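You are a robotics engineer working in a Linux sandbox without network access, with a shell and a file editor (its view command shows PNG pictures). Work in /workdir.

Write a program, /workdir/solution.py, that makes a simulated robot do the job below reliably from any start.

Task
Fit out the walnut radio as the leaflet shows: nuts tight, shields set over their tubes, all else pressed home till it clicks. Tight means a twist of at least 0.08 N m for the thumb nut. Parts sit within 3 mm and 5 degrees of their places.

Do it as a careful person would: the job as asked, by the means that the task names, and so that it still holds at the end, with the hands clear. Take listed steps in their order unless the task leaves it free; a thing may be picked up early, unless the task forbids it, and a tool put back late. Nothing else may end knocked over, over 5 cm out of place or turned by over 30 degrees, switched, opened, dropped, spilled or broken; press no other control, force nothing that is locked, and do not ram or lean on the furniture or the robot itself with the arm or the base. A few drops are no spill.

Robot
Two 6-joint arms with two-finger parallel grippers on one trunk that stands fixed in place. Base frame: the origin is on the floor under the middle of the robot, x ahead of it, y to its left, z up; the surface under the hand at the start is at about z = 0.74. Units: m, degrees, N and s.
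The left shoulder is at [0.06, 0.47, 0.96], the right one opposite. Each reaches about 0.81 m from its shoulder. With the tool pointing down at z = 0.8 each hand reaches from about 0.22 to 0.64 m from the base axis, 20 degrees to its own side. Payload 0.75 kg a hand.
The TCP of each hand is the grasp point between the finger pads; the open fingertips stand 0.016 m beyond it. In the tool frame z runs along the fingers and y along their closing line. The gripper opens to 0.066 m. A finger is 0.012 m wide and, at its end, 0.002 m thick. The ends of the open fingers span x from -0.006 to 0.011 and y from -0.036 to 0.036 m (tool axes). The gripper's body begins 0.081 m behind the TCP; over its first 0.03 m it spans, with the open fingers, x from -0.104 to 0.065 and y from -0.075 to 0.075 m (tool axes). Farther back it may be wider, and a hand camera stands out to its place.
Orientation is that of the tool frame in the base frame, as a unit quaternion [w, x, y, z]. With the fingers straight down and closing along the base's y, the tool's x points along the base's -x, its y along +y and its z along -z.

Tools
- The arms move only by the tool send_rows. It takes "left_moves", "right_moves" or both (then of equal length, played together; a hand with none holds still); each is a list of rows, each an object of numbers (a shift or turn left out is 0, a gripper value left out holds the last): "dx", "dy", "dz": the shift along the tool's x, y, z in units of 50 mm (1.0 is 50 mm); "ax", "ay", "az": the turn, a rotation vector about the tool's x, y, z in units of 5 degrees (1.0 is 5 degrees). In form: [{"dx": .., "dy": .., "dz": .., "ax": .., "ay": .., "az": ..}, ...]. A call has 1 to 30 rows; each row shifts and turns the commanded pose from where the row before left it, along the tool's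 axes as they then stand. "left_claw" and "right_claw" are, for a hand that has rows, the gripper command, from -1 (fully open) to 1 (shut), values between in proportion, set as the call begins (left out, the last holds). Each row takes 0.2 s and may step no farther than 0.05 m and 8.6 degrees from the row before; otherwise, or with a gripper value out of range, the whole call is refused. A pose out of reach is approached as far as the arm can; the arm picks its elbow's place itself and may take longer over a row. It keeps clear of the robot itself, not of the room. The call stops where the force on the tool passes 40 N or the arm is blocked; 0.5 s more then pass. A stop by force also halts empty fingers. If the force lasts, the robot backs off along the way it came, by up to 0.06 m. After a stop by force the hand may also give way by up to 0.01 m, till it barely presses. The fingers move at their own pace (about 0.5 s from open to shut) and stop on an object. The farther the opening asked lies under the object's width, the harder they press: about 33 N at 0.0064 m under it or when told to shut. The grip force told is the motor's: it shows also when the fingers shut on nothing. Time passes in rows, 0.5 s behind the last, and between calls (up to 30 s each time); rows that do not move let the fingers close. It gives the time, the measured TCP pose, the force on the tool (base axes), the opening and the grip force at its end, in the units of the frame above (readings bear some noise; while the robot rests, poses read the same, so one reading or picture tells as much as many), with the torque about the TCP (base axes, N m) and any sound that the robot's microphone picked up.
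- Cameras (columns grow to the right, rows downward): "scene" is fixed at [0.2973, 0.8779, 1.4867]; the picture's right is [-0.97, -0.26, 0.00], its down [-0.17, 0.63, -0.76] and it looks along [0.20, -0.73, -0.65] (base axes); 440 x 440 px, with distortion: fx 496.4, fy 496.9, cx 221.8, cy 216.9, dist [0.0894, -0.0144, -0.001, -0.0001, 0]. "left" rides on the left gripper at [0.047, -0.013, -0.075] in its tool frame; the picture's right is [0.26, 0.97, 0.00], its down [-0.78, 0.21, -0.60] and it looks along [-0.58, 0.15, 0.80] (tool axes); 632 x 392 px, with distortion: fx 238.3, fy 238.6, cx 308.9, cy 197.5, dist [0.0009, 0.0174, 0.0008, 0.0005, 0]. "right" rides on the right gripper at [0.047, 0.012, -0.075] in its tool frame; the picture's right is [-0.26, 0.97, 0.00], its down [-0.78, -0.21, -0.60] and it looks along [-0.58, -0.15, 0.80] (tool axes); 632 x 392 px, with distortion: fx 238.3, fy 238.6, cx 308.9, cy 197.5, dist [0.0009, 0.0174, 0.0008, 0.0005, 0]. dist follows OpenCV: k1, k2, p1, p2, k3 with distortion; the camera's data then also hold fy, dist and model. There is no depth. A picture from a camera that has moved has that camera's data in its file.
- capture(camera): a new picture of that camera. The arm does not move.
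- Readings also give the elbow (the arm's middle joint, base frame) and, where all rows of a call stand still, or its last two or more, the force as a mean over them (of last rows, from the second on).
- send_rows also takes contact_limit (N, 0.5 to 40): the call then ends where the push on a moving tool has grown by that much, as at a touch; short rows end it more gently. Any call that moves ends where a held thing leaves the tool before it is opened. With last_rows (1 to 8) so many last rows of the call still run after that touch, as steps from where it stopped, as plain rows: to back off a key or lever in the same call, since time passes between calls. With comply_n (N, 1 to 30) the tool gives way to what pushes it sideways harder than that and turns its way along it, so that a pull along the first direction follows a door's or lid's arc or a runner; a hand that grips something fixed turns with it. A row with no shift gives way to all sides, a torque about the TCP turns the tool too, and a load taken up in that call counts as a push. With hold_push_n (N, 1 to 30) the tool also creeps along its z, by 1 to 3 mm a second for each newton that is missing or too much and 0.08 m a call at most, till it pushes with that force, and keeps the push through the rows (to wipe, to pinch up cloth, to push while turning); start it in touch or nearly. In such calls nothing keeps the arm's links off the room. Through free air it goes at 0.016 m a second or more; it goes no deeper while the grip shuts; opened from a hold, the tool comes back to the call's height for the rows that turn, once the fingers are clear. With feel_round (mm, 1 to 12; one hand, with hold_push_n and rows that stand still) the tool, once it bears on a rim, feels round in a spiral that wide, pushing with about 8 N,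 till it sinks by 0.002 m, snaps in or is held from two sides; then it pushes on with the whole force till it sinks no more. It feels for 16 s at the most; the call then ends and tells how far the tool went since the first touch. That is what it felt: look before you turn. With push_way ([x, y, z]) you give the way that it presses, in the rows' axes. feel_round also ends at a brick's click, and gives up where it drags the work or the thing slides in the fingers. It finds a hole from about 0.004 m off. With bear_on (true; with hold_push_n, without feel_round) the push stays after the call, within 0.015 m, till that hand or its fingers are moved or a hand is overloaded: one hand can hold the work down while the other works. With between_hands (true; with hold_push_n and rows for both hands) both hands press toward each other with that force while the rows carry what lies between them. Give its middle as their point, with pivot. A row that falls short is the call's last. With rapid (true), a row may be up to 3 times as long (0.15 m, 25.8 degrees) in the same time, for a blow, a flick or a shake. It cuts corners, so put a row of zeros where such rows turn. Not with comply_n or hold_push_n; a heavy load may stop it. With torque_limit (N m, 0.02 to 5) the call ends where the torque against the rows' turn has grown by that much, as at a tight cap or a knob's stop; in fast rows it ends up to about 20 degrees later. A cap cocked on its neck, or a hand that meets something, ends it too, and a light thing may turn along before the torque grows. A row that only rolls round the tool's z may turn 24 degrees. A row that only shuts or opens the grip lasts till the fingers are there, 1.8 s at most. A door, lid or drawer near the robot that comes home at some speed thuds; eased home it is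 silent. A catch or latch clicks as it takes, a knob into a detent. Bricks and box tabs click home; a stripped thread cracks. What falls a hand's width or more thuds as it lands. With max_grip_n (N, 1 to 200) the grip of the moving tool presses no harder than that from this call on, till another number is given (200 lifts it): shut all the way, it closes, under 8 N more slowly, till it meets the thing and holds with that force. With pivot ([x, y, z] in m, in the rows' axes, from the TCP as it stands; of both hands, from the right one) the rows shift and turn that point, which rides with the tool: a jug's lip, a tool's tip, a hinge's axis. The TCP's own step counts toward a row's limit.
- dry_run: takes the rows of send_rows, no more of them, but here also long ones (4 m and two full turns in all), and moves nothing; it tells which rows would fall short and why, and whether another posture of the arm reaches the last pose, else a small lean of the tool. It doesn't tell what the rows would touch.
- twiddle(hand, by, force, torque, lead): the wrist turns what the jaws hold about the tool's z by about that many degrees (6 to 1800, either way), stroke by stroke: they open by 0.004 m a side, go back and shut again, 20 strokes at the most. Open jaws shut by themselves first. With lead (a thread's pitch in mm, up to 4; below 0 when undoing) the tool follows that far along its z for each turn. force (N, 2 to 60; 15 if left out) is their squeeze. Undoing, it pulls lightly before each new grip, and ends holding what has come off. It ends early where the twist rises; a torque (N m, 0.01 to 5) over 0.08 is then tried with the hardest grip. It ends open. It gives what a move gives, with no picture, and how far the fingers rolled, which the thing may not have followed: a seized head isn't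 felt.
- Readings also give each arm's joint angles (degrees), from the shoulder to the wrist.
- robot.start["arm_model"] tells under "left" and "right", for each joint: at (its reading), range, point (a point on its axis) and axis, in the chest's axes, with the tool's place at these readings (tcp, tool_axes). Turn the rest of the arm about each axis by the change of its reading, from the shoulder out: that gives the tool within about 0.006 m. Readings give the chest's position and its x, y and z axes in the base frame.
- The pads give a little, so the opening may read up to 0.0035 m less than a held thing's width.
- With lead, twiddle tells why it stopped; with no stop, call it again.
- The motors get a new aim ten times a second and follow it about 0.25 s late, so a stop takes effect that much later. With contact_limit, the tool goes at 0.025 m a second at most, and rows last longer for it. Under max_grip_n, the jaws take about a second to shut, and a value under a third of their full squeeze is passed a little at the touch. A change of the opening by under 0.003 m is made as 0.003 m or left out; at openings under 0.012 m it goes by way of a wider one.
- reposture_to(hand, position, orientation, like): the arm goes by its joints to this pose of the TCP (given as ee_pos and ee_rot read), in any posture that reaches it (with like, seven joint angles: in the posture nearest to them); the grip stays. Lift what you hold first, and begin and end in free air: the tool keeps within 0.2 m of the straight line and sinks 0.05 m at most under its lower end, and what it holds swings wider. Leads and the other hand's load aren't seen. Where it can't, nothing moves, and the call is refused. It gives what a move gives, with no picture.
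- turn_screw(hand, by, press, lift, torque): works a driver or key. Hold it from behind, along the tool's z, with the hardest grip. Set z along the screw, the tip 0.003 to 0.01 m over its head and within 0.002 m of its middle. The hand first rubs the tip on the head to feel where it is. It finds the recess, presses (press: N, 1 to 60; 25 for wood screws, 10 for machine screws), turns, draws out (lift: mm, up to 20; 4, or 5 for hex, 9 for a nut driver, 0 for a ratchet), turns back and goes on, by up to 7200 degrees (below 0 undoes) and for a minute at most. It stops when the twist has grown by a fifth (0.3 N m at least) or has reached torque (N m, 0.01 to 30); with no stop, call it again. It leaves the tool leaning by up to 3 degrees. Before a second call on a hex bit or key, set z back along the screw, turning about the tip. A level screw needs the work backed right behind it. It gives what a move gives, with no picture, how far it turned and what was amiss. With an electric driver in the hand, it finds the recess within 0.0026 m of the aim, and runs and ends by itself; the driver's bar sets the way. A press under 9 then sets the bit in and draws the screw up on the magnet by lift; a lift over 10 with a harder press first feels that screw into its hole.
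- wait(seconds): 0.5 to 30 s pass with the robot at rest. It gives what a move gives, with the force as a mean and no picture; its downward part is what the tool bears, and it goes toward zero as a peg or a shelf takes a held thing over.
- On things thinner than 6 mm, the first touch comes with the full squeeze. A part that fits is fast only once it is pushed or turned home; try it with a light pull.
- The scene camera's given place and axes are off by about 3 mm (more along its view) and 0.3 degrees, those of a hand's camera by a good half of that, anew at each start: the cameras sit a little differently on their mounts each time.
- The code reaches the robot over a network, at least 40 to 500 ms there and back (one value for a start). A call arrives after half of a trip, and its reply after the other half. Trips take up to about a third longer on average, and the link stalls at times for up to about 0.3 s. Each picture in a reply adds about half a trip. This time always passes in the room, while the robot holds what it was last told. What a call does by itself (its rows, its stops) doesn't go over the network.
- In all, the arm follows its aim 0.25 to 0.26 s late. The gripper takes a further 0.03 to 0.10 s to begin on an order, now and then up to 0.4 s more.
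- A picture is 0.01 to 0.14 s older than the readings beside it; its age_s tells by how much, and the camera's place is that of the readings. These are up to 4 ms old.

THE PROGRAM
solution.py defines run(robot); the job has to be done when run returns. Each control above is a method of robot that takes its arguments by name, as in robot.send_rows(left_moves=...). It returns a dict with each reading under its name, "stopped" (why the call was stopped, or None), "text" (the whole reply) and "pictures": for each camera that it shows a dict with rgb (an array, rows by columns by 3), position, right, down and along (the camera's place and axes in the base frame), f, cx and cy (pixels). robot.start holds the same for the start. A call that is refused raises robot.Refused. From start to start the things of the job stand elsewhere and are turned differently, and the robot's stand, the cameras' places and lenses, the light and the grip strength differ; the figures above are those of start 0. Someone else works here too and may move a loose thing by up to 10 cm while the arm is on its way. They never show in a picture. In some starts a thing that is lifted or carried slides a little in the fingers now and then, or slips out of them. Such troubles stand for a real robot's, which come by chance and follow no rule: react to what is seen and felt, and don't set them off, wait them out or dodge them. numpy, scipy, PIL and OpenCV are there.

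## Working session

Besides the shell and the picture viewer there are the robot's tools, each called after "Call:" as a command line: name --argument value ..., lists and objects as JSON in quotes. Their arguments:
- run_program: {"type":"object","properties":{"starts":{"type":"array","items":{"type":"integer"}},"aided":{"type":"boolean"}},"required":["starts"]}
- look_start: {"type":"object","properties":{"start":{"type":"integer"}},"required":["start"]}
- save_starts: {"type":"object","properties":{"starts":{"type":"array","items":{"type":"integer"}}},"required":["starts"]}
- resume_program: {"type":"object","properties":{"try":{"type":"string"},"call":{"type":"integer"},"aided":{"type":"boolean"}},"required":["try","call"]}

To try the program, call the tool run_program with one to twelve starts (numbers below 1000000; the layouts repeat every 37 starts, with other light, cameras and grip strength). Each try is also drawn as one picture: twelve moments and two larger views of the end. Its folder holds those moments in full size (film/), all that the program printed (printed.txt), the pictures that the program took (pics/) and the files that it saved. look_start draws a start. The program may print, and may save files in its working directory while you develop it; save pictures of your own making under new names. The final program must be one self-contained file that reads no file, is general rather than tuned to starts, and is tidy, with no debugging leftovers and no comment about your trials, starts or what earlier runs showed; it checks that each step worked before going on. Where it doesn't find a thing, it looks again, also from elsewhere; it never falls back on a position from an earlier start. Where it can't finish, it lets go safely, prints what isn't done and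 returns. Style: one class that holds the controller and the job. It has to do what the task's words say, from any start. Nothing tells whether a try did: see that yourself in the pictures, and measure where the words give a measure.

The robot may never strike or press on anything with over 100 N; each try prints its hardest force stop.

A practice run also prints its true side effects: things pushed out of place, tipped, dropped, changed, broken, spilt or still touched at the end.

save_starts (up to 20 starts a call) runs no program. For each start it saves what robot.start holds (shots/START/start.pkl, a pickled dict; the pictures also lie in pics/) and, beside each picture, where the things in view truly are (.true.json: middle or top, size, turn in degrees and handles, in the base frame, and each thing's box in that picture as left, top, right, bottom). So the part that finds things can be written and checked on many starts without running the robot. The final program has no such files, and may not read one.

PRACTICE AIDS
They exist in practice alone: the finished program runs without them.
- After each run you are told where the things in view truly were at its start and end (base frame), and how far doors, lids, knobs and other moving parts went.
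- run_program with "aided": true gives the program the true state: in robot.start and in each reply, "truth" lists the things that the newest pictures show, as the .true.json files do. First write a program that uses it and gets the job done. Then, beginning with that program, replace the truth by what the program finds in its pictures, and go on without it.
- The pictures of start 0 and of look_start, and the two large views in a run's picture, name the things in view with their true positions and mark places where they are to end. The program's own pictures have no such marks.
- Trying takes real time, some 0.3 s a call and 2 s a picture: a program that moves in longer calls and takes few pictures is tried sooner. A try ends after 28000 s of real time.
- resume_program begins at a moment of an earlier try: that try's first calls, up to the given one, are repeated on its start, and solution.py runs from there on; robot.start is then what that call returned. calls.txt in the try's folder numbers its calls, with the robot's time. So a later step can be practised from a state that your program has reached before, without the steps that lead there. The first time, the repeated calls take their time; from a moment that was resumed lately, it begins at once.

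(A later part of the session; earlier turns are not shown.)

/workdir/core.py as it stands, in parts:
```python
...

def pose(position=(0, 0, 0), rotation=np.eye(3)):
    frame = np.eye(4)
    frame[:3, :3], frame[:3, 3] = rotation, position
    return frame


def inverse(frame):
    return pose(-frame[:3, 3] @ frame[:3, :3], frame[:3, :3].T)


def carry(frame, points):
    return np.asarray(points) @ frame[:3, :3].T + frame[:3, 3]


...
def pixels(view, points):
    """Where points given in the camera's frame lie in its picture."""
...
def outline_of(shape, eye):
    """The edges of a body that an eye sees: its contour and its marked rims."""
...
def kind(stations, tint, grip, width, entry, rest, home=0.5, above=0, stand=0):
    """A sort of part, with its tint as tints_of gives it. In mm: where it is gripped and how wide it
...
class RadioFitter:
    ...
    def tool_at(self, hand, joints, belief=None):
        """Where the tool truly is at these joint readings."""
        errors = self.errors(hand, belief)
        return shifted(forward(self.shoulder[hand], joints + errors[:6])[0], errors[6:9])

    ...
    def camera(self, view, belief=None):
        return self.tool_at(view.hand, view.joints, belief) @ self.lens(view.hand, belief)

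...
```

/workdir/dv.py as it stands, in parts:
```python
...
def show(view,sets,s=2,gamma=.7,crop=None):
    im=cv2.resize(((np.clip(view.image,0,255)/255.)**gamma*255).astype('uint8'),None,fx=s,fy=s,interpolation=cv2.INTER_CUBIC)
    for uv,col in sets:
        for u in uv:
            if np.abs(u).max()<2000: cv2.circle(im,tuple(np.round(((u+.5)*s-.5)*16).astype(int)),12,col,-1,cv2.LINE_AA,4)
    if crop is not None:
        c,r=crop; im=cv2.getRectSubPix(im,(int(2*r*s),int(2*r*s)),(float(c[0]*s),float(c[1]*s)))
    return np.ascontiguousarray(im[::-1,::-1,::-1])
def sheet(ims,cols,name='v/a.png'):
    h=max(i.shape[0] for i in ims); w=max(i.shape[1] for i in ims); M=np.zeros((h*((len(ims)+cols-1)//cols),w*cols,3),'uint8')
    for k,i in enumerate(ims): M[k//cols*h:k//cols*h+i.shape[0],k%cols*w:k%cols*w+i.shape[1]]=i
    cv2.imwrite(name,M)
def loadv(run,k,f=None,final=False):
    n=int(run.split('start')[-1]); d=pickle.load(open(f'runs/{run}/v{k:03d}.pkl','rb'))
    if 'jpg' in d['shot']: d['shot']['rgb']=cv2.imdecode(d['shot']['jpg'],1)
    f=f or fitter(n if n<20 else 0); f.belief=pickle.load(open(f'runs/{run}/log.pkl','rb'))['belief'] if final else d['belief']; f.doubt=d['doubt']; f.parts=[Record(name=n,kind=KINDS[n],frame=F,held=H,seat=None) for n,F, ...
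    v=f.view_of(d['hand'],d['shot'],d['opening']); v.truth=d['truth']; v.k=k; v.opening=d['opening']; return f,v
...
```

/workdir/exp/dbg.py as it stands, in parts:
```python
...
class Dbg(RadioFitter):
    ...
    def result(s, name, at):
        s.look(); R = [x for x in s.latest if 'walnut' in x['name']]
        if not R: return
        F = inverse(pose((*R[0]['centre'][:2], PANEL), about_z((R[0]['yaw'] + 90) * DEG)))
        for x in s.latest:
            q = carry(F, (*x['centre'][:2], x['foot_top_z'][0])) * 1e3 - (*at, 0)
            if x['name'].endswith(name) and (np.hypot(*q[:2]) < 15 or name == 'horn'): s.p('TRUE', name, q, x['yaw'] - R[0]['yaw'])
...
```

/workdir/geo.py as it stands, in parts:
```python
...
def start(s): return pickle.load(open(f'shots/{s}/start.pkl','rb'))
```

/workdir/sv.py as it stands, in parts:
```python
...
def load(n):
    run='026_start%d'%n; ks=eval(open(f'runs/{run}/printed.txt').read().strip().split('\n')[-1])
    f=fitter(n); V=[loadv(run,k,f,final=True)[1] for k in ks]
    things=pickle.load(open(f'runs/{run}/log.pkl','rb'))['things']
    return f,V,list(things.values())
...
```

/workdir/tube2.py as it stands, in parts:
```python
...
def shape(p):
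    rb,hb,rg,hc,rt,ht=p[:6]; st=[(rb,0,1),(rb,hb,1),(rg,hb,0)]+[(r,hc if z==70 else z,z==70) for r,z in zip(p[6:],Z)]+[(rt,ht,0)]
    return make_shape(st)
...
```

```bash
cd /workdir && for s in 7 43 45; do echo == $s; awk '/STEP 16/{f=1} f' runs/039_start$s/log.txt | grep -v "   dq" | head -70 | cut -c1-190; done
```

```text
== 7
 795 STEP 16 horn (68, -125) t=1913
 795 TAKE horn right [ 729. -266.  746.] cost 13.3 tilt 60 swing -30 rise 0
 796  anchor [-0.1 -0.3  1.8] [ -3 -26  -8  10   3  -9]
 798  v205 horn  w1.11 sc0.67 sh0.77 d[4.7 0.1 3.7] lean[-0.6 -2.2] yaw -91.8
 800  v206 horn  w1.10 sc0.66 sh0.74 d[-0.8  0.6  0.5] lean[-0.7 -2.6] yaw -90.6
 802  settled in 1 [-0.1  0.1 -1.1]
 805  v207 horn HELD w1.17 sc0.75 sh0.73 d[ 2.3 -1.2  0.2] lean[-1.3 -2. ] yaw -89.0 | w1.16 sc0.73 sh0.74 d[ 3.5 -1.6 -0.1] lean[-2.2 -1.7] yaw -87.5
 806 >> heard: thud | stopped in row 21 (right hand): the held thing left the tool; the commanded pose is now the measured one
 806 ## >> 806 stopped in row 21 (right hand): the held thing left the tool
 807  anchor [-0.  -0.3 -0.2] [  2 -10   4 -12  12   5]
 807 ## TROUBLE 807 horn: stopped in row 21 (right hand): the held thing left th
 808  anchor [-0.   0.   0.1] [0 0 0 0 0 0]
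 810  panel v208 True 0.90 n114 tool shift [ 1.4 -1.7  0. ]
 835  search horn 0.15(0.345,-0.110) 0.12(0.375,-0.116)
 860  search horn 0.15(0.414,-0.122) 0.15(0.345,-0.110) 0.14(0.720,-0.179) 0.13(0.510,-0.128) 0.13(0.375,-0.116) 0.13(0.456,-0.128)
 881  search horn 0.17(0.417,-0.122) 0.15(0.381,-0.113) 0.15(0.483,-0.131) 0.15(0.348,-0.110) 0.13(0.702,-0.188) 0.12(0.774,-0.167)
 881 ## survey v209-242 16 136s
 881 ## TROUBLE 881 horn: it isn't to be seen
 882  anchor [-0.5  0.3  1.8] [0 0 0 0 0 0]
 884  panel v243 True 0.92 n287 tool shift [ 0.5 -0.3 -0.1]
 934  search horn 0.15(0.411,-0.119) 0.15(0.348,-0.110) 0.14(0.702,-0.188) 0.14(0.486,-0.131) 0.13(0.450,-0.125) 0.12(0.618,-0.194)
 955  search horn 0.17(0.411,-0.119) 0.16(0.486,-0.131) 0.15(0.348,-0.110) 0.14(0.447,-0.125) 0.14(0.702,-0.188) 0.13(0.774,-0.167)
 955 ## survey v244-277 16 114s
 955 ## TROUBLE 955 horn: it isn't to be seen
 956  anchor [-0.5 -0.3  2.5] [0 0 0 0 0 0]
 958  panel v278 True 0.87 n189 tool shift [1.6 0.4 0. ]
1029  search horn 0.16(0.420,-0.122) 0.15(0.384,-0.113) 0.15(0.459,-0.128) 0.15(0.345,-0.110) 0.15(0.507,-0.128) 0.14(0.702,-0.188)
1029 ## survey v279-312 16 53s
1029 ## TROUBLE 1029 horn: it isn't to be seen
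1030  anchor [ 1.1 -0.3  0.7] [0 0 0 0 0 0]
1032  panel v313 True 0.95 n286 tool shift [ 0.5  0.  -0.1]
1103  search horn 0.18(0.432,-0.122) 0.15(0.480,-0.131) 0.15(0.387,-0.116) 0.14(0.705,-0.188) 0.14(0.348,-0.110) 0.13(0.771,-0.167)
1103 ## survey v314-347 16 71s
1103 ## TROUBLE 1103 horn: it isn't to be seen
1104  anchor [ 0.  -0.5  2.5] [0 0 0 0 0 0]
1106  panel v348 True 0.93 n186 tool shift [0.8 0.6 0. ]
1177  search horn 0.17(0.417,-0.122) 0.16(0.510,-0.128) 0.16(0.378,-0.113) 0.15(0.474,-0.131) 0.13(0.702,-0.188) 0.12(0.777,-0.167)
1177 ## survey v349-382 16 41s
1177 ## TROUBLE 1177 horn: it isn't to be seen
1178  anchor [-0.6  0.3  1.7] [0 0 0 0 0 0]
1180  panel v383 True 0.94 n302 tool shift [ 0.6 -0.5 -0.1]
1251  search horn 0.17(0.417,-0.122) 0.16(0.384,-0.113) 0.16(0.486,-0.131) 0.15(0.348,-0.110) 0.15(0.450,-0.125) 0.13(0.702,-0.188)
1251 ## survey v384-417 16 60s
1251 ## TROUBLE 1251 horn: it isn't to be seen
1251 ## GAVE UP the horn can't be fitted
== 43
 780 STEP 16 horn (68, -125) t=1762
 780 TAKE horn right [ 651. -329.  746.] cost 11.4 tilt 56 swing -65 rise 0
 781  anchor [-0.3  1.1  1.8] [  9 -19   0  -1 -11   7]
 783  v209 horn  w1.06 sc0.62 sh0.78 d[-3.2 -0.4  2.2] lean[-0.9 -1.1] yaw -104.7
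 785  v210 horn  w1.05 sc0.62 sh0.80 d[ 0.1  0.6 -0. ] lean[-1.  -1.2] yaw -104.6
 790  settled in 4 [ 0.7  1.2 -1.2] [-0.5  0.8 -3.3] [-0.8  0.5 -3.4] [ 0.   0.5 -1.1]
 793  v211 horn HELD w1.05 sc0.66 sh0.73 d[ 0.  -0.1  0.2] lean[-0.9 -1.1] yaw -104.5 | w1.06 sc0.66 sh0.74 d[ 0.1 -0.3  0.2] lean[-0.9 -1. ] yaw -104.5
 796  v212 horn HELD w0.31 sc0.17 sh0.32 d[ 0.1 -0.1 -0.1] lean[0.1 0.1] yaw 14.0 | w0.43 sc0.24 sh0.39 d[-2.3 -5.6  0.5] lean[1.4 3.1] yaw 14.4
 798  v213 horn HELD w0.35 sc0.20 sh0.31 d[-0.1 -0.1  0. ] lean[0.1 0.1] yaw 14.3 | w0.45 sc0.26 sh0.39 d[-3.1 -7.   1.1] lean[1.  2.6] yaw 14.8
 800  v214 horn HELD w0.30 sc0.18 sh0.28 d[ 0.2 -0.2 -0. ] lean[ 0.  -0.2] yaw 14.5 | w0.42 sc0.23 sh0.39 d[-1.7 -5.1  4.8] lean[1.3 2. ] yaw 15.1
 800  panel v214 True 0.92 n81 tool shift [-0.1 -0.3 -0.3]
 805  settled in 5 [ 0.2 -3.4  0.2] [ 0.6 -2.  -1. ] [ 0.3 -1.1 -1.1] [-0.2  1.1  0.3] [-0.8  0.2 -1.1]
 806  pushed 0.1 [-0.4  2.1 47.  -0.  -0.9] F[ 1 -1  4] T0.01 w19.2 g32
 807  pushed 0.1 [ 0.1  2.1 46.7 -0.5 -0.6] F[-4 -1  3] T-0.27 w19.2 g33
 807 LOWER horn [0. 0.] False
 807 ## miss horn
 809  v215 horn HELD w0.32 sc0.18 sh0.34 d[ 0.1 -0.   0.1] lean[0.1 0. ] yaw 15.1 | w0.43 sc0.25 sh0.40 d[ -4.6 -11.1   4. ] lean[ 5.7 14.4] yaw 10.2
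 809  panel v215 True 0.89 n91 tool shift [-0. -0. -0.]
 813  settled in 4 [-1.   1.5 -1.4] [-1.   1.  -1.1] [-0.8  0.2 -1.2] [-0.5 -0.3 -0.8]
 814  pushed 0.1 [ 1.3 -0.2 47.4 -0.3 -0.5] F[ 1 -1  2] T-0.08 w19.2 g33
 815  pushed 0.1 [ 1.  -0.2 47.3 -0.5 -0.7] F[ 0 -1  4] T-0.11 w19.2 g33
 815 LOWER horn [0. 0.] False
 815 ## miss horn
 817  v216 horn HELD w0.37 sc0.22 sh0.29 d[ 0.1 -0.4 -0. ] lean[-0.  -0.3] yaw 14.7 | w0.47 sc0.28 sh0.41 d[-3.2 -8.   1.3] lean[0.9 2.2] yaw 15.1
 817  panel v216 True 0.88 n91 tool shift [-0. -0. -0.]
 818  settled in 1 [ 0.6 -0.1  0.9]
 819  pushed 0.1 [-0.5 -0.9 47.6 -0.6 -0.3] F[2 0 2] T0.03 w19.2 g33
 820  pushed 0.1 [ 0.  -1.1 47.1 -0.6 -0.6] F[-3 -3  3] T-0.14 w19.2 g33
 820 LOWER horn [-1.2  0. ] False
 820 ## miss horn
 822  v217 horn HELD w0.35 sc0.20 sh0.31 d[ 0.2 -0.3  0.1] lean[-0.1 -0.4] yaw 15.0 | w0.42 sc0.23 sh0.38 d[-2.5 -6.2  0.5] lean[1.3 2.8] yaw 15.4
 822  panel v217 True 0.90 n92 tool shift [ 0. -0. -0.]
 825  settled in 3 [ 0.  -0.7  2.2] [-0.7 -0.3  2.4] [-0.3  0.2 -0.4]
 826  pushed 0.1 [ 2.7  1.3 46.5 -0.4 -0.4] F[ 1 -1  3] T0.03 w19.2 g33
 827  pushed 0.1 [ 2.2  1.6 46.3 -0.8 -0.6] F[-3 -2  3] T-0.19 w19.2 g33
 827 LOWER horn [1.2 0. ] False
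 827 ## miss horn
 829  v218 horn HELD w0.35 sc0.19 sh0.34 d[ 0.2 -0.3  0. ] lean[-0.2 -0. ] yaw 15.1 | w0.49 sc0.29 sh0.40 d[-2.5 -6.4  0.5] lean[-0.3  0.5] yaw 15.3
 829  panel v218 True 0.93 n95 tool shift [-0.  0. -0.]
 830  settled in 1 [ 0.6  0.2 -0.4]
 831  pushed 0.1 [-0.1  1.5 46.8 -0.3 -0.3] F[3 0 3] T0.00 w19.2 g32
 832  pushed 0.1 [ 0.5  1.7 46.6 -0.8 -0.4] F[1 1 3] T-0.25 w19.2 g33
 832 LOWER horn [0. 1.] False
 832 ## miss horn
 834  v219 horn HELD w0.33 sc0.18 sh0.31 d[ 0.  -0.2 -0. ] lean[-0.1  0. ] yaw 15.2 | w0.47 sc0.28 sh0.39 d[-3.7 -9.2  1.2] lean[1.  3.2] yaw 15.7
 834  panel v219 True 0.87 n88 tool shift [ 0.  0. -0.]
 837  settled in 3 [-0.8  1.3 -0.7] [-0.6  0.9  0.1] [0.1 0.2 0.8]
 838  pushed 0.1 [ 1.3 -1.1 46.8 -0.5 -0.4] F[1 0 2] T-0.01 w19.2 g33
 839  pushed 0.1 [ 1.4 -2.  47.  -0.6 -0.4] F[ 1 -1  2] T-0.11 w19.2 g33
 839 LOWER horn [ 0. -1.] False
 839 ## miss horn
 841 ## TROUBLE 841 horn: it won't go into its place
 842  anchor [ 2.3 -2.8  0.2] [0 0 0 0 0 0]
 844  v220 horn HELD w0.32 sc0.19 sh0.31 d[ 0.2 -0.3  0. ] lean[ 0.5 -0.4] yaw 14.5 | w0.42 sc0.23 sh0.39 d[-2.  -4.8  0.2] lean[2.5 2.5] yaw 15.8
 846  v221 horn HELD w0.28 sc0.15 sh0.25 d[ 0.2 -0.1 -0. ] lean[0.3 0. ] yaw 14.1 | w0.45 sc0.27 sh0.40 d[-3.1 -6.3  1.3] lean[ 0.8 -0.5] yaw 15.3
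 848  v222 horn HELD w0.29 sc0.17 sh0.25 d[ 0.2 -0.  -0.2] lean[ 0.5 -0.3] yaw 14.0 | w0.43 sc0.25 sh0.38 d[-1.8 -4.2  0.9] lean[-0.5 -3. ] yaw 14.7
 848  panel v222 True 0.96 n89 tool shift [-0. -0. -0.]
 856  settled in 8 [ 1.7 -3.4  0. ] [ 0.8 -1.5 -0.6] [ 0.5 -1.3 -1.2] [-1.   0.1 -0.7] [-1.2  0.5 -1. ] [-1.2 -0.2 -1.4] [-1.5  0.4 -0.9] [-1.3  0.4 -1.1]
 857  pushed 0.1 [ 0.3  2.3 46.2 -0.3 -0.9] F[3 1 4] T0.06 w19.2 g33
 858  pushed 0.1 [ 0.8  2.3 46.  -0.6 -0.7] F[2 1 3] T-0.22 w19.2 g33
 858 LOWER horn [0. 1.] False
 858 ## miss horn
 860  v223 horn HELD w0.33 sc0.20 sh0.29 d[-0.1 -0.1 -0. ] lean[ 0.2 -0.1] yaw 14.9 | w0.48 sc0.29 sh0.41 d[-2.5 -6.4  0.4] lean[-0.   0.6] yaw 15.1
 860  panel v223 True 0.90 n94 tool shift [ 0.  0. -0.]
 864  settled in 4 [ 0.8 -1.6 -0.3] [ 1.2 -1.5 -0.2] [ 1.6 -0.8  0.6] [0.6 0.5 1.6]
 865  pushed 0.1 [ 0.9  0.  46.9 -0.6 -0.5] F[2 0 3] T0.05 w19.2 g33
 866  pushed 0.1 [ 0.4  0.6 46.8 -0.4 -0.4] F[-1 -1  2] T-0.28 w19.2 g33
 866 LOWER horn [ 0. -1.] False
 866 ## miss horn
 868  v224 horn HELD w0.34 sc0.19 sh0.33 d[ 0.1 -0.2 -0.2] lean[0.5 0.1] yaw 14.5 | w0.52 sc0.31 sh0.41 d[-3.2 -7.5  1.6] lean[0.6 0.8] yaw 14.8
== 45
 679 STEP 16 horn (68, -125) t=1514
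 679 TAKE horn right [ 741. -278.  746.] cost 10.7 tilt 56 swing -30 rise 0
 680  anchor [-0.4  0.3  1.5] [  9 -66  12   1  10   8]
 682  v186 horn  w1.05 sc0.63 sh0.79 d[-1.9  1.3  2.2] lean[-0.  -1.7] yaw -61.3
 684  v187 horn  w1.04 sc0.63 sh0.80 d[-0.3  0.   0.2] lean[-0.  -1.9] yaw -61.2
 688  settled in 3 [ 0.4 -0.   3.6] [0.2 1.6 2.2] [ 0.4 -0.7  0.9]
 691  v188 horn HELD w0.88 sc0.55 sh0.65 d[ 0.  -0.1 -0. ] lean[ 0.5 -1.7] yaw -61.7 | w0.89 sc0.55 sh0.67 d[ 0.6 -0.4 -0.1] lean[-0.  -1.6] yaw -62.9
 693  v189 horn HELD w0.90 sc0.56 sh0.63 d[ 0.1 -0.  -0. ] lean[0.2 0. ] yaw -43.6 | w0.90 sc0.57 sh0.62 d[ 1.1 -0.1 -0.1] lean[-0.6  0. ] yaw -45.0
 695  v190 horn HELD w0.90 sc0.57 sh0.65 d[0.1 0.  0. ] lean[ 0.2 -0.2] yaw -44.0 | w0.90 sc0.58 sh0.65 d[ 0.9 -0.  -0.1] lean[-0.4 -0.2] yaw -45.3
 697  v191 horn HELD w0.88 sc0.54 sh0.65 d[ 0. -0. -0.] lean[-0.2 -0.3] yaw -43.4 | w0.88 sc0.53 sh0.66 d[-0.1 -0.   0. ] lean[-0.1 -0.3] yaw -43.4
 697  panel v191 False 0.00 n0 tool shift [0. 0. 0.]
 700  settled in 3 [0.2 1.1 0.5] [0.7 1.  1.1] [0.5 0.1 0. ]
 701  pushed 0.1 [ 0.8  0.6 44.2 -0.3 -0.2] F[2 2 3] T-0.14 w19.8 g33
 702  pushed 0.1 [-1.8 -0.3 38.9  0.2 -0.2] F[-3 -2  0] T-0.04 w19.4 g33
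 702 LOWER horn [0. 0.] True
 703  pushed 0.3 [-0.4  0.1 31.7  0.1  0.3] F[-4 -5  2] T-0.12 w19.4 g33
 704  v192 horn HELD w0.58 sc0.35 sh0.52 d[-0.1  0.3 -0. ] lean[-0.3 -0.4] yaw -43.3 | w0.73 sc0.42 sh0.62 d[0.9 0.7 0.3] lean[-2.7 -0.4] yaw -45.1
 705  pushed 2 [-0.4  0.8 31.  -0.1 -0.4] F[-3 -3  2] T0.02 w19.4 g33
 709  panel v193 True 0.74 n128 tool shift [-0.4  0.1 -0. ]
 709  v193 horn  w1.10 sc0.65 sh0.80 d[ 1.2 -0.9 -0.9] lean[-0.1  0.7] yaw -43.4
 709 STROKE 223.43764144721993 [ 35. -60.  80.]
 711  v194 horn  w0.97 sc0.59 sh0.71 d[-0.5  0.5  0.3] lean[-0.2  0.4] yaw -43.4
 713  v195 horn  w0.89 sc0.57 sh0.62 d[ 0.1 -0.3 -0.5] lean[-0.4  0.6] yaw -43.4
 715  settled in 1 [ 0.9  0.2 -1.3]
 717  pushed 1.5 [ 8.8  5.  41.1 -2.2 -2.6] F[0 4 5] T-0.08 w23.6 g33
 718 >> heard: pop
 718 ## >> 718 pop
 718  pushed 2 [ 8.7  3.6 45.4 -2.6 -1.8] F[-12  -5   2] T0.00 w23.6 g33
 720 >> stopped in row 7 (right hand): the force on the tool passed its limit at 40 N (the readings are from after the stop); the commande
 720 ## >> 720 stopped in row 7 (right hand): the force on the tool passed 
 721  anchor [-3.1 -1.9  0.5] [ -5  16  10 -15   3 -16]
 721 ## TROUBLE 721 horn: stopped in row 7 (right hand): the force on the tool p
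 722  anchor [-1.7 -2.2 -0.7] [0 0 0 0 0 0]
 724  panel v196 False 0.22 n69 tool shift [0. 0. 0.]
 726  panel v197 True 0.91 n201 tool shift [ 4.2 -2.6 -0. ]
 726 ## survey v198-197 17 0s
 728  panel v198 True 0.83 n132 tool shift [-0.7  0.  -0.1]
 728  v198 horn  w0.52 sc0.27 sh0.51 d[-1.1 -0.8 -1.2] lean[-0.3  0.2] yaw -18.8
 728 STROKE 198.76351106792507 [ 35. -60.  80.]
 730  v199 horn  w0.54 sc0.30 sh0.43 d[-2.2  2.1  1.4] lean[0.3 0.2] yaw -18.8
 730 ## TROUBLE 730 horn: it isn't where it was seen
 731  anchor [-0.4  0.1 -0.2] [0 0 0 0 0 0]
 733  panel v200 False 0.16 n75 tool shift [0. 0. 0.]
 735  panel v201 True 0.94 n232 tool shift [ 4.1 -2.6 -0. ]
 735 ## survey v202-201 17 0s
 737  panel v202 True 0.84 n143 tool shift [-0.6  0.1 -0.1]
 737  v202 horn  w0.51 sc0.26 sh0.51 d[-0.9 -0.1 -1.4] lean[-0.7  0.2] yaw -19.6
 737 STROKE 199.6408269235538 [ 35. -60.  80.]
 739  v203 horn  w0.54 sc0.30 sh0.44 d[-1.8  1.7  1. ] lean[0.2 0.1] yaw -19.6
 739 ## TROUBLE 739 horn: it isn't where it was seen
 740  anchor [-0.2  0.4 -0.1] [0 0 0 0 0 0]
 742  panel v204 False 0.23 n78 tool shift [0. 0. 0.]
 744  panel v205 True 0.92 n224 tool shift [ 4.  -2.5 -0. ]
 744 ## survey v206-205 17 0s
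 746  panel v206 True 0.80 n144 tool shift [-0.2  0.2 -0. ]
 746  v206 horn  w0.52 sc0.26 sh0.49 d[-1.7  0.1 -1. ] lean[ 0.  -0.1] yaw -18.7
 746 ## TROUBLE 746 horn: it isn't where it was put
 747  anchor [-0.  -0.1 -0.1] [0 0 0 0 0 0]
 749  panel v207 True 0.96 n192 tool shift [ 2.7 -1.4  0. ]
 749 ## survey v208-207 17 0s
 751  panel v208 True 0.82 n151 tool shift [0.1 0.2 0. ]
 751  v208 horn  w0.52 sc0.26 sh0.49 d[-2.1 -0.2 -1.4] lean[-0.1  0.1] yaw -19.1
 751 ## TROUBLE 751 horn: it isn't where it was put
 752  anchor [-0.1 -0.1 -0.1] [0 0 0 0 0 0]
 754  panel v209 True 0.96 n215 tool shift [ 2.7 -1.2  0. ]
 754 ## survey v210-209 17 0s
 756  panel v210 True 0.78 n145 tool shift [0.3 0.2 0. ]
 756  v210 horn  w0.54 sc0.27 sh0.54 d[-2.5 -0.6 -0.8] lean[-0.3  0.2] yaw -19.4
 756 STROKE 199.4056655080489 [ 35. -60.  80.]
 758  v211 horn  w0.53 sc0.29 sh0.44 d[-2.7  1.8  1.5] lean[0.2 0.2] yaw -19.4
```

```bash
cd /workdir && cat dv.py | head -80; cat ed.py; cat exp/ck.py
```

```text
from core import *
import pickle,glob,json,time
np.set_printoptions(precision=4,suppress=True,linewidth=200)
def fitter(n):
    return RadioFitter(Record(start=pickle.load(open(f'shots/{n}/start.pkl','rb'))))
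def show(view,sets,s=2,gamma=.7,crop=None):
    im=cv2.resize(((np.clip(view.image,0,255)/255.)**gamma*255).astype('uint8'),None,fx=s,fy=s,interpolation=cv2.INTER_CUBIC)
    for uv,col in sets:
        for u in uv:
            if np.abs(u).max()<2000: cv2.circle(im,tuple(np.round(((u+.5)*s-.5)*16).astype(int)),12,col,-1,cv2.LINE_AA,4)
    if crop is not None:
        c,r=crop; im=cv2.getRectSubPix(im,(int(2*r*s),int(2*r*s)),(float(c[0]*s),float(c[1]*s)))
    return np.ascontiguousarray(im[::-1,::-1,::-1])
def sheet(ims,cols,name='v/a.png'):
    h=max(i.shape[0] for i in ims); w=max(i.shape[1] for i in ims); M=np.zeros((h*((len(ims)+cols-1)//cols),w*cols,3),'uint8')
    for k,i in enumerate(ims): M[k//cols*h:k//cols*h+i.shape[0],k%cols*w:k%cols*w+i.shape[1]]=i
    cv2.imwrite(name,M)
def loadv(run,k,f=None,final=False):
    n=int(run.split('start')[-1]); d=pickle.load(open(f'runs/{run}/v{k:03d}.pkl','rb'))
    if 'jpg' in d['shot']: d['shot']['rgb']=cv2.imdecode(d['shot']['jpg'],1)
    f=f or fitter(n if n<20 else 0); f.belief=pickle.load(open(f'runs/{run}/log.pkl','rb'))['belief'] if final else d['belief']; f.doubt=d['doubt']; f.parts=[Record(name=n,kind=KINDS[n],frame=F,held=H,seat=None) for n,F,H in d.get('ps',[])]; f.load=next((p for p in f.parts if p.held is not None),None); f.hand=d['hand']
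    v=f.view_of(d['hand'],d['shot'],d['opening']); v.truth=d['truth']; v.k=k; v.opening=d['opening']; return f,v
def ortho(f,v,z,x=(.25,.85),y=(-.55,.65),res=.001):
    X,Y=np.meshgrid(np.arange(x[1],x[0],-res),np.arange(y[1],y[0],-res),indexing='ij')
    P=carry(inverse(f.camera(v)),np.stack([X,Y,0*X+z],-1)); im=sample(v.image,pixels(v,P)); im[~in_sight(v,P,v.fingers)]*=.3
    im=np.ascontiguousarray(np.clip(im,0,255).astype('uint8')[...,::-1])
    for a in np.arange(np.ceil(x[0]*10)/10,x[1],.1): r=int((x[1]-a)/res); cv2.line(im,(0,r),(9999,r),(255,200,0),1); cv2.putText(im,'%.1f'%a,(2,r-2),0,.4,(255,255,0))
    for a in np.arange(np.ceil(y[0]*10)/10,y[1],.1): r=int((y[1]-a)/res); cv2.line(im,(r,0),(r,9999),(255,200,0),1); cv2.putText(im,'%.1f'%a,(r+2,12),0,.4,(255,255,0))
    return im
def plot(series,name='v/a.png',W=640,H=400,cols=3):
    ims=[]
    for title,sets in series:
        im=np.full((H,W,3),255,'uint8'); A=np.vstack([np.c_[s[0],s[1]] for s in sets]); lo,hi=A.min(0),A.max(0)+1e-9
        tr=lambda P:np.round(np.c_[45+(P[:,0]-lo[0])/(hi[0]-lo[0])*(W-55),H-25-(P[:,1]-lo[1])/(hi[1]-lo[1])*(H-45)]).astype(int)
        for k in range(6):
            v=lo+(hi-lo)*k/5; p=tr(v[None])[0]; cv2.line(im,(p[0],20),(p[0],H-25),(220,)*3); cv2.line(im,(45,p[1]),(W-10,p[1]),(220,)*3)
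            cv2.putText(im,'%.3g'%v[0],(p[0]-15,H-8),0,.4,(0,0,0)); cv2.putText(im,'%.3g'%v[1],(2,p[1]+4),0,.4,(0,0,0))
        for s,c in zip(sets,[(200,0,0),(0,0,200),(0,150,0),(0,150,200),(150,0,150),(0,0,0)]*3):
            P=tr(np.c_[s[0],s[1]])
            if len(s)>2: cv2.polylines(im,[P.astype('int32')],False,c,1,cv2.LINE_AA)
            for p in P: cv2.circle(im,tuple(map(int,p)),2,c,-1)
        cv2.putText(im,title,(50,14),0,.5,(0,0,0)); ims.append(im)
    sheet(ims,cols,name)
def sub(p,*pairs):
    p='/workdir/'+p; t=open(p).read()
    for a,b in pairs:
        assert a in t,(p,a); t=t.replace(a,b)
    open(p,'w').write(t)
def cut(p,a,b,new):
    p='/workdir/'+p; t=open(p).read(); i=t.index(a); j=t.index(b,i) if b else len(t); open(p,'w').write(t[:i]+new+t[j:])

import pickle, base64, time, zlib
class Count:
    def __init__(s, robot, n=0): s.r, s.calls = robot, n; s.start = robot.start; s.Refused = robot.Refused
    def __getattr__(s, name):
        f = getattr(s.r, name)
        def g(**k):
            s.calls += 1; return f(**k)
        return g
def checkpoint(s, name):
    d = {k: v for k, v in s.__dict__.items() if k not in ('robot', 'log', 'latest', 'panel_edges', 'cups', 'shapes', 'views')}
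    d['state'] = {k: v for k, v in s.state.items() if k != 'pictures'}
    pickle.dump((s.robot.calls, d), open('ck_%s.pkl' % name, 'wb'))
def begin(cls, robot):
    if not CK: return cls(Count(robot))
    n, d, start = pickle.loads(zlib.decompress(base64.b64decode(CK)))
    c = Count(robot, n); c.start = start; s = cls(c); s.__dict__.update(d)
    for p in s.parts: p.kind = KINDS[p.name]
    if s.first_radio is None: s.first_radio = s.radio()
    return s
```

```bash
cd /workdir && cat > t30.py <<'E'
from dv import *
import sys
run=sys.argv[1]; ks=[int(k) for k in sys.argv[2].split(',')]; name=sys.argv[3] if len(sys.argv)>3 else 'horn'
ims=[]
for k in ks:
    f,v=loadv(run,k)
    cam=f.camera(v); sets=[]
    for p in f.parts:
        if p.name==name:
            F=inverse(cam)@(f.tool_at(v.hand,v.joints)@p.held if p is f.load else p.frame)
            e=outline_of(p.kind.shape,inverse(F)[:3,3]); sets.append((pixels(v,carry(F,e[:,:3])),(0,255,0)))
    im=show(v,sets,s=1.3); cv2.putText(im,str(k),(5,20),0,.7,(0,255,255),2); ims.append(im)
    R=[x for x in v.truth if name in x['name']]
    for x in R: print(k,x['name'],x['centre'],x['yaw'],x.get('foot_top_z'),{a:b for a,b in x.items() if a not in('name','centre','yaw','foot_top_z','box','size')})
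sheet(ims,2)
E
python3 t30.py 039_start43 211,212,215,219
```

```text
211 horn driver [0.581, -0.067, 0.823] -112.0 [0.8, 0.846] {'tilt': 0}
212 horn driver [0.581, -0.067, 0.823] -112.0 [0.8, 0.846] {'tilt': 0}
215 horn driver [0.581, -0.067, 0.823] -112.0 [0.8, 0.846] {'tilt': 0}
219 horn driver [0.581, -0.067, 0.823] -112.0 [0.8, 0.846] {'tilt': 0}
```

View /workdir/v/a.png

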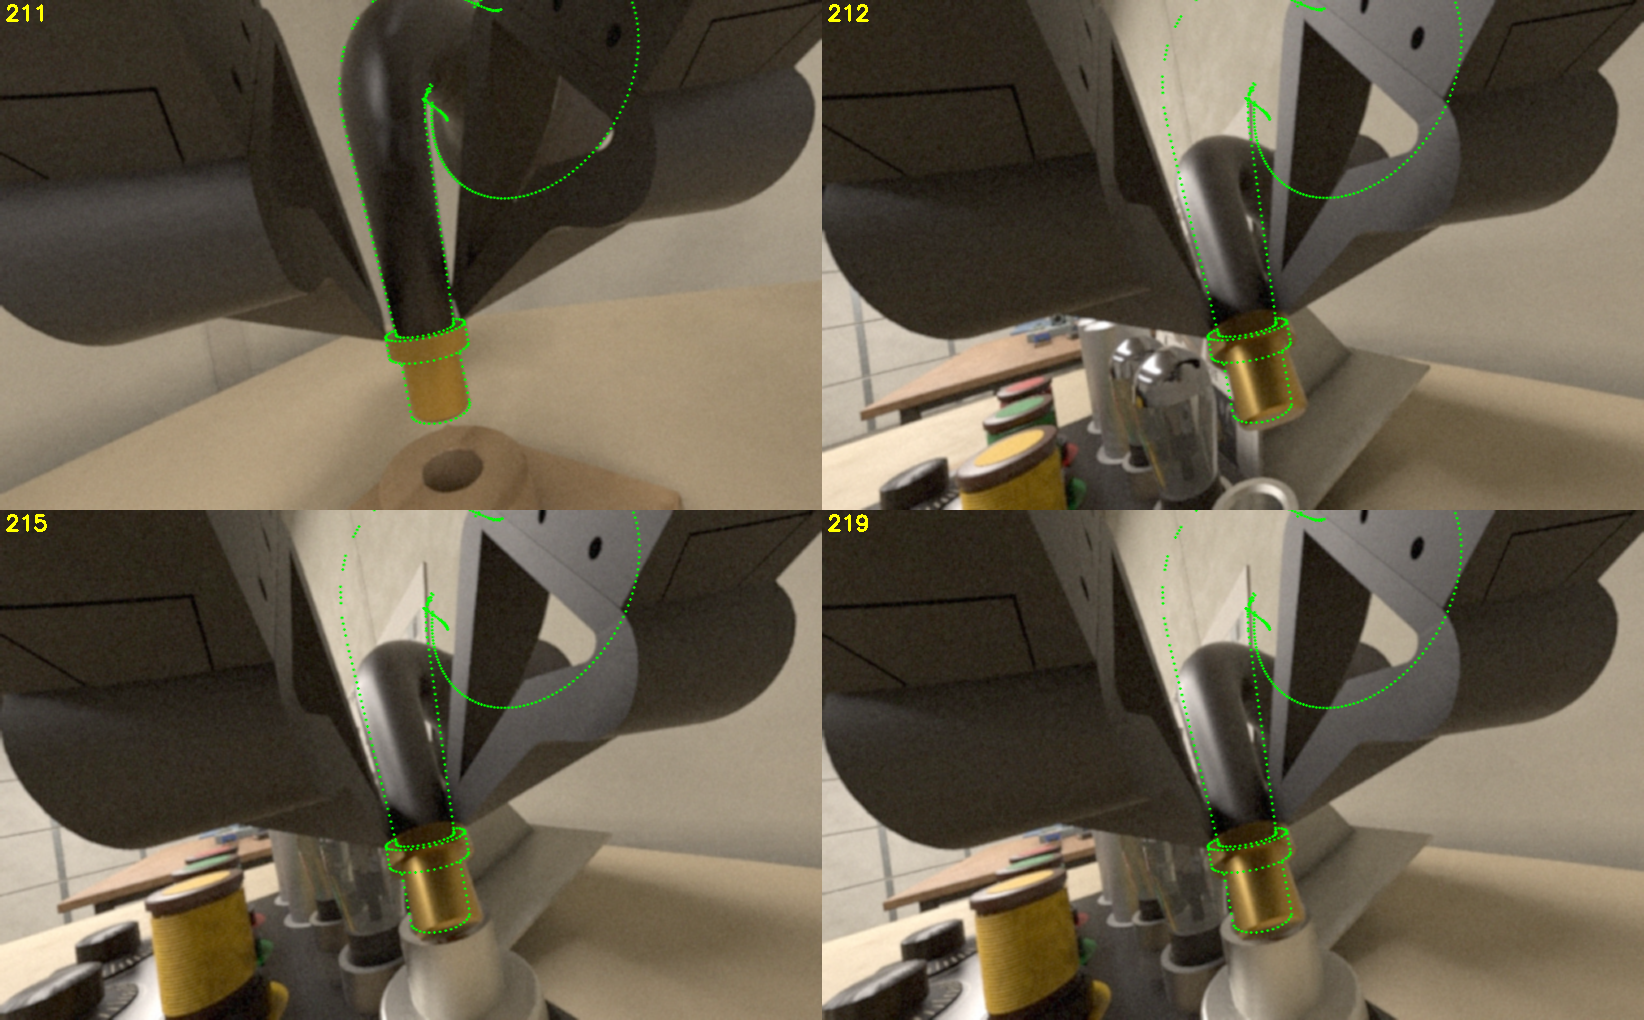

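```bash
cd /workdir && python3 - <<'E'
import json,glob
for n in range(20):
    d=json.load(open(f'shots/{n}/pics/000_scene.true.json')) if glob.glob(f'shots/{n}/pics/000_scene.true.json') else None
    if d is None: print(n, glob.glob(f'shots/{n}/pics/*')[:6]); break
    t=d if isinstance(d,list) else d.get('things')
    if n==0: print(sorted({x['name'] for x in t}))
    print(n,[(x['name'][:9],x['centre'],x['yaw']) for x in t if any(k in x['name'] for k in('walnut','leaf','horn')) and 'driver' not in x['name']])
E
ls runs/039_start43 | head -30; ls runs/039_start43/film
```

```text
['green coil', 'radio tube', 'red coil', 'small knob', 'thumb nut', 'tube shield', 'tuning dial', 'walnut radio', 'yellow coil']
0 [('walnut ra', [0.551, 0.059, 0.78], -96.0)]
1 [('walnut ra', [0.492, 0.038, 0.78], -90.0)]
2 [('walnut ra', [0.484, 0.036, 0.78], -93.0)]
3 [('walnut ra', [0.565, 0.041, 0.78], -90.0)]
4 [('walnut ra', [0.501, 0.055, 0.78], -85.0)]
5 [('walnut ra', [0.519, 0.043, 0.78], -94.0)]
6 [('walnut ra', [0.512, 0.057, 0.78], -90.0)]
7 [('walnut ra', [0.478, 0.035, 0.78], -89.0)]
8 [('walnut ra', [0.483, 0.037, 0.78], -94.0)]
9 [('walnut ra', [0.5, 0.057, 0.78], -98.0)]
10 [('walnut ra', [0.547, 0.054, 0.78], -85.0)]
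11 [('walnut ra', [0.531, 0.036, 0.78], -92.0)]
12 [('walnut ra', [0.551, 0.052, 0.78], -84.0)]
13 [('walnut ra', [0.537, 0.044, 0.78], -88.0)]
14 [('walnut ra', [0.567, -0.048, 0.78], -94.0)]
15 [('walnut ra', [0.545, 0.049, 0.78], -90.0)]
16 [('walnut ra', [0.54, 0.136, 0.78], -90.0)]
17 [('walnut ra', [0.496, 0.05, 0.78], -94.0)]
18 [('walnut ra', [0.551, 0.042, 0.78], -86.0)]
19 [('walnut ra', [0.543, 0.063, 0.78], -95.0)]
calls.txt
ck_00.pkl
ck_01.pkl
ck_02.pkl
ck_03.pkl
ck_04.pkl
ck_05.pkl
ck_06.pkl
ck_07.pkl
ck_08.pkl
ck_09.pkl
ck_10.pkl
ck_11.pkl
ck_12.pkl
ck_13.pkl
ck_14.pkl
ck_15.pkl
ck_16.pkl
film
film.png
log.pkl
log.txt
pics
printed.txt
solution.py
v001.pkl
v002.pkl
v003.pkl
v004.pkl
v005.pkl
00_0s.png
01_64s.png
02_152s.png
03_246s.png
04_395s.png
05_624s.png
06_858s.png
07_1121s.png
08_1382s.png
09_1700s.png
10_2092s.png
11_2503s.png
```

View /workdir/runs/039_start43/film.png

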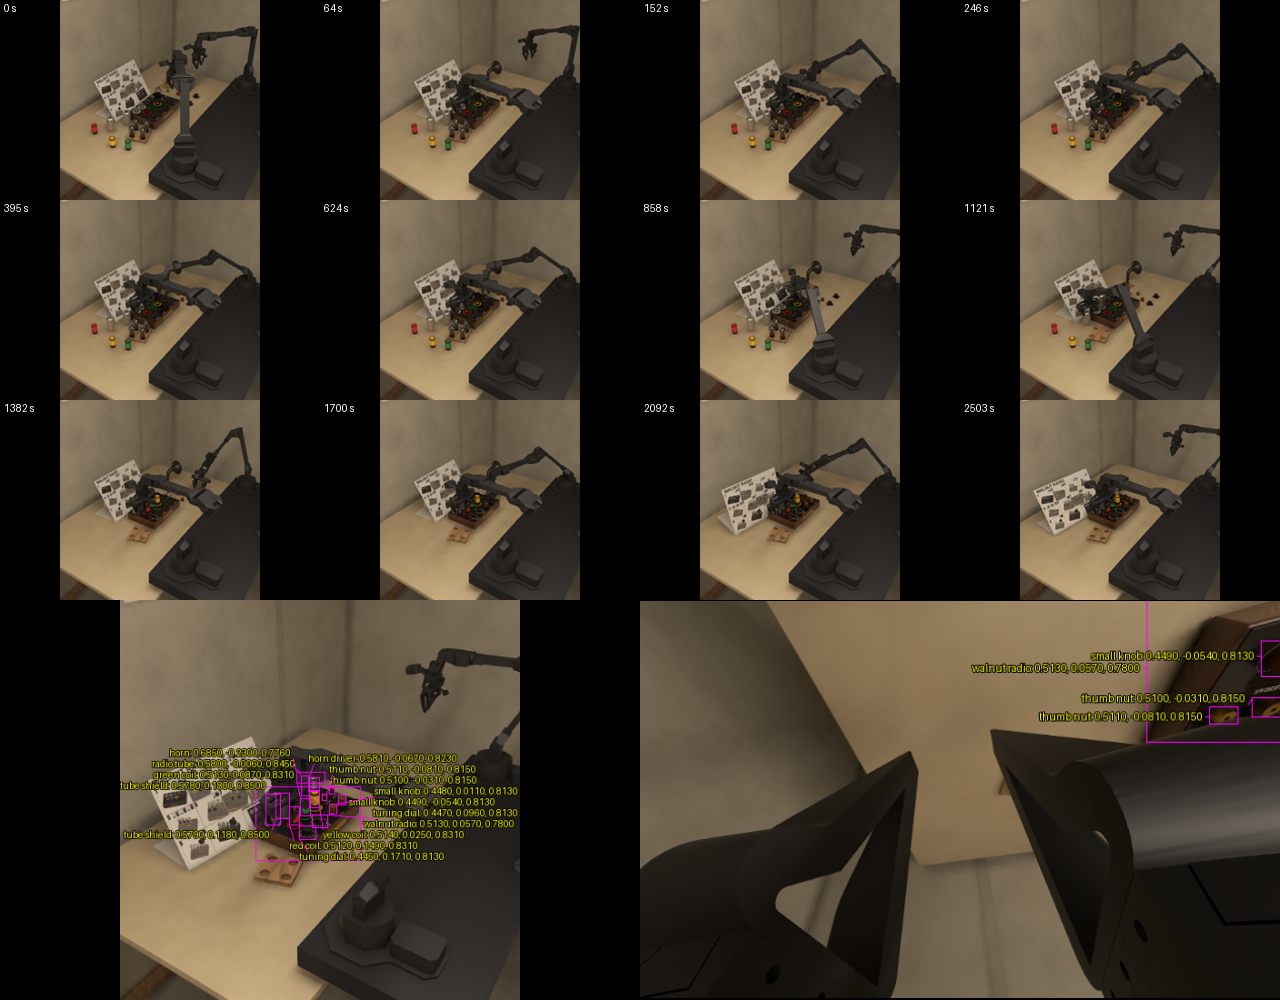

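```bash
cd /workdir && python3 - <<'E'
import cv2,numpy as np
ims=[]
for s,fs in ((43,('09','10')),(45,('08','11')),(7,('07','11'))):
    import glob
    for f in fs:
        p=glob.glob(f'runs/039_start{s}/film/{f}_*')[0]; im=cv2.imread(p); 
        im=im[90:330,40:300]; im=cv2.resize(im,None,fx=2,fy=2,interpolation=cv2.INTER_CUBIC); cv2.putText(im,p[9:].replace('film/',''),(5,20),0,.6,(0,255,255),2); ims.append(im)
M=np.vstack([np.hstack(ims[0::2]),np.hstack(ims[1::2])]); cv2.imwrite('v/a.png',M); print(M.shape)
E
```

```text
(960, 1560, 3)
```

View /workdir/v/a.png

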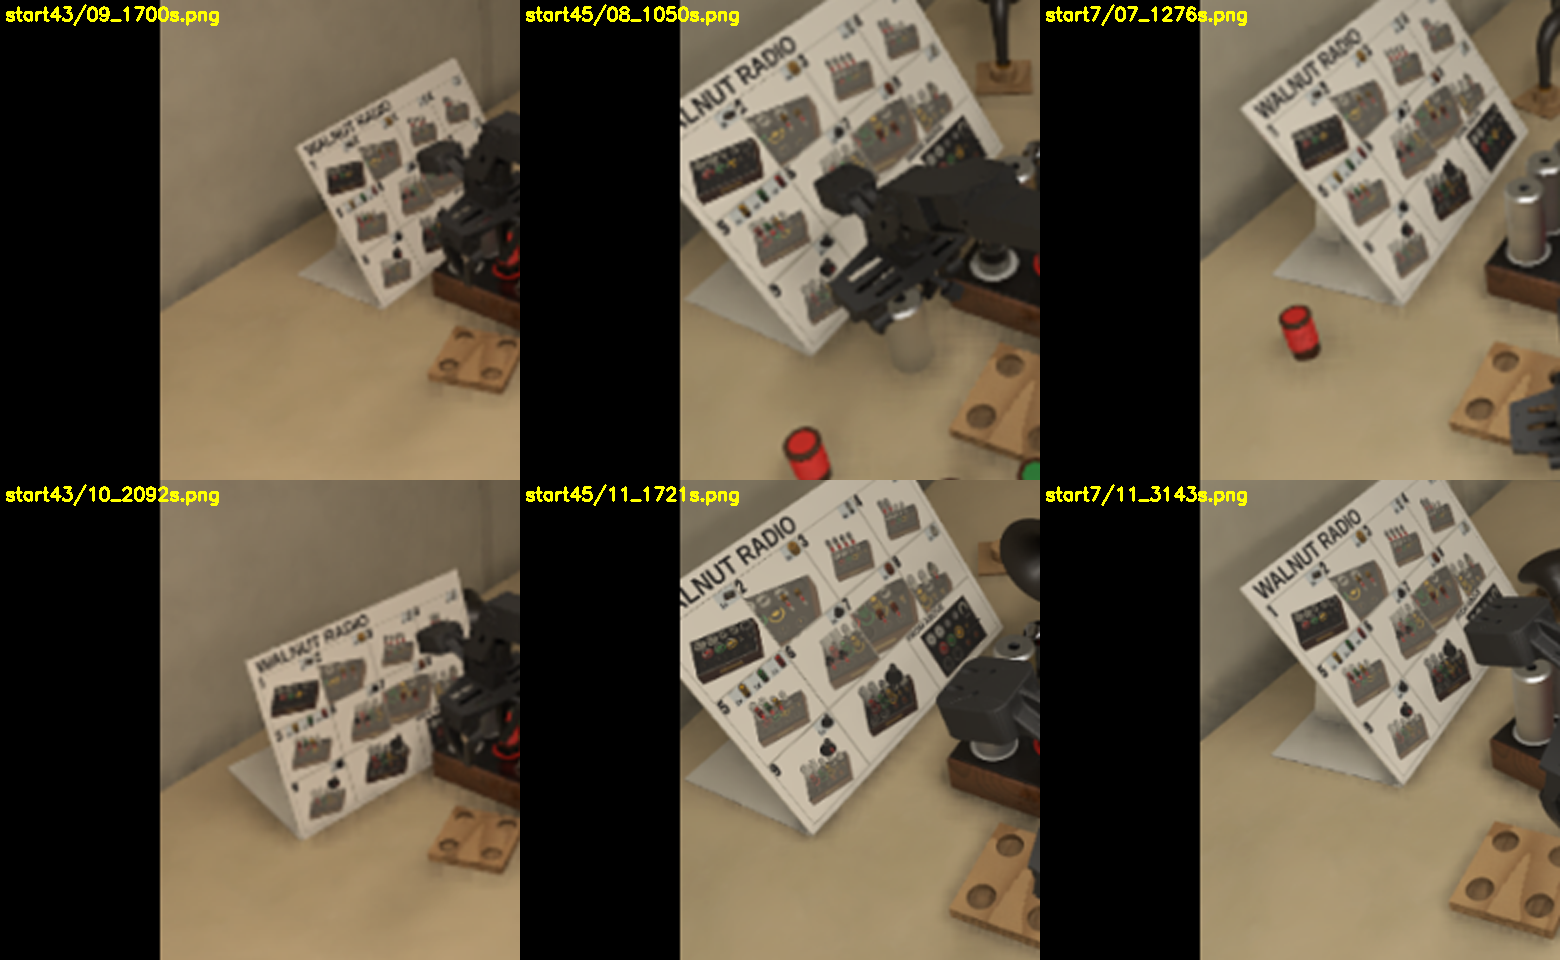

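```bash
cd /workdir && python3 - <<'E'
from dv import *
ims=[]
for n in range(20):
    st=pickle.load(open(f'shots/{n}/start.pkl','rb')); p=st['pictures']['scene']; im=p['rgb'][...,::-1].copy()
    print(n,np.round(p['position'],2),np.round(p['along'],2),round(p['f']),im.shape[:2])
    im=cv2.resize(im,(330,330),interpolation=cv2.INTER_AREA); cv2.putText(im,str(n),(5,20),0,.7,(0,255,255),2); ims.append(im)
sheet(ims,5)
E
```

```text
0 [0.3  0.88 1.49] [ 0.2  -0.73 -0.65] 496 (440, 440)
1 [0.16 0.43 1.9 ] [ 0.26 -0.37 -0.89] 440 (440, 440)
2 [-0.13  0.82  1.89] [ 0.39 -0.55 -0.73] 581 (440, 440)
3 [ 0.28 -0.57  1.69] [ 0.22  0.46 -0.86] 386 (440, 440)
4 [0.23 0.85 1.5 ] [ 0.21 -0.73 -0.65] 500 (440, 440)
5 [0.23 0.74 1.61] [ 0.22 -0.64 -0.74] 388 (440, 440)
6 [-0.24  1.    2.24] [ 0.39 -0.53 -0.75] 588 (440, 440)
7 [0.17 0.82 1.48] [ 0.29 -0.72 -0.63] 434 (440, 440)
8 [0.21 0.92 1.87] [ 0.19 -0.64 -0.75] 588 (440, 440)
9 [0.05 1.05 1.7 ] [ 0.28 -0.7  -0.65] 586 (440, 440)
10 [0.31 0.79 1.56] [ 0.17 -0.68 -0.71] 429 (440, 440)
11 [0.32 0.9  1.48] [ 0.17 -0.77 -0.62] 470 (440, 440)
12 [0.4  0.69 1.6 ] [ 0.09 -0.62 -0.78] 372 (440, 440)
13 [0.15 0.84 1.42] [ 0.39 -0.7  -0.6 ] 499 (440, 440)
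14 [-0.25 -0.82  1.76] [ 0.55  0.5  -0.67] 464 (440, 440)
15 [0.2  0.93 1.8 ] [ 0.22 -0.65 -0.72] 588 (440, 440)
16 [-0.04 -0.67  1.92] [ 0.43  0.5  -0.75] 524 (440, 440)
17 [-0.61  1.67  2.02] [ 0.47 -0.72 -0.51] 588 (440, 440)
18 [0.3  0.66 1.69] [ 0.21 -0.53 -0.82] 417 (440, 440)
19 [ 0.2  -0.86  1.92] [ 0.27  0.6  -0.75] 581 (440, 440)
```

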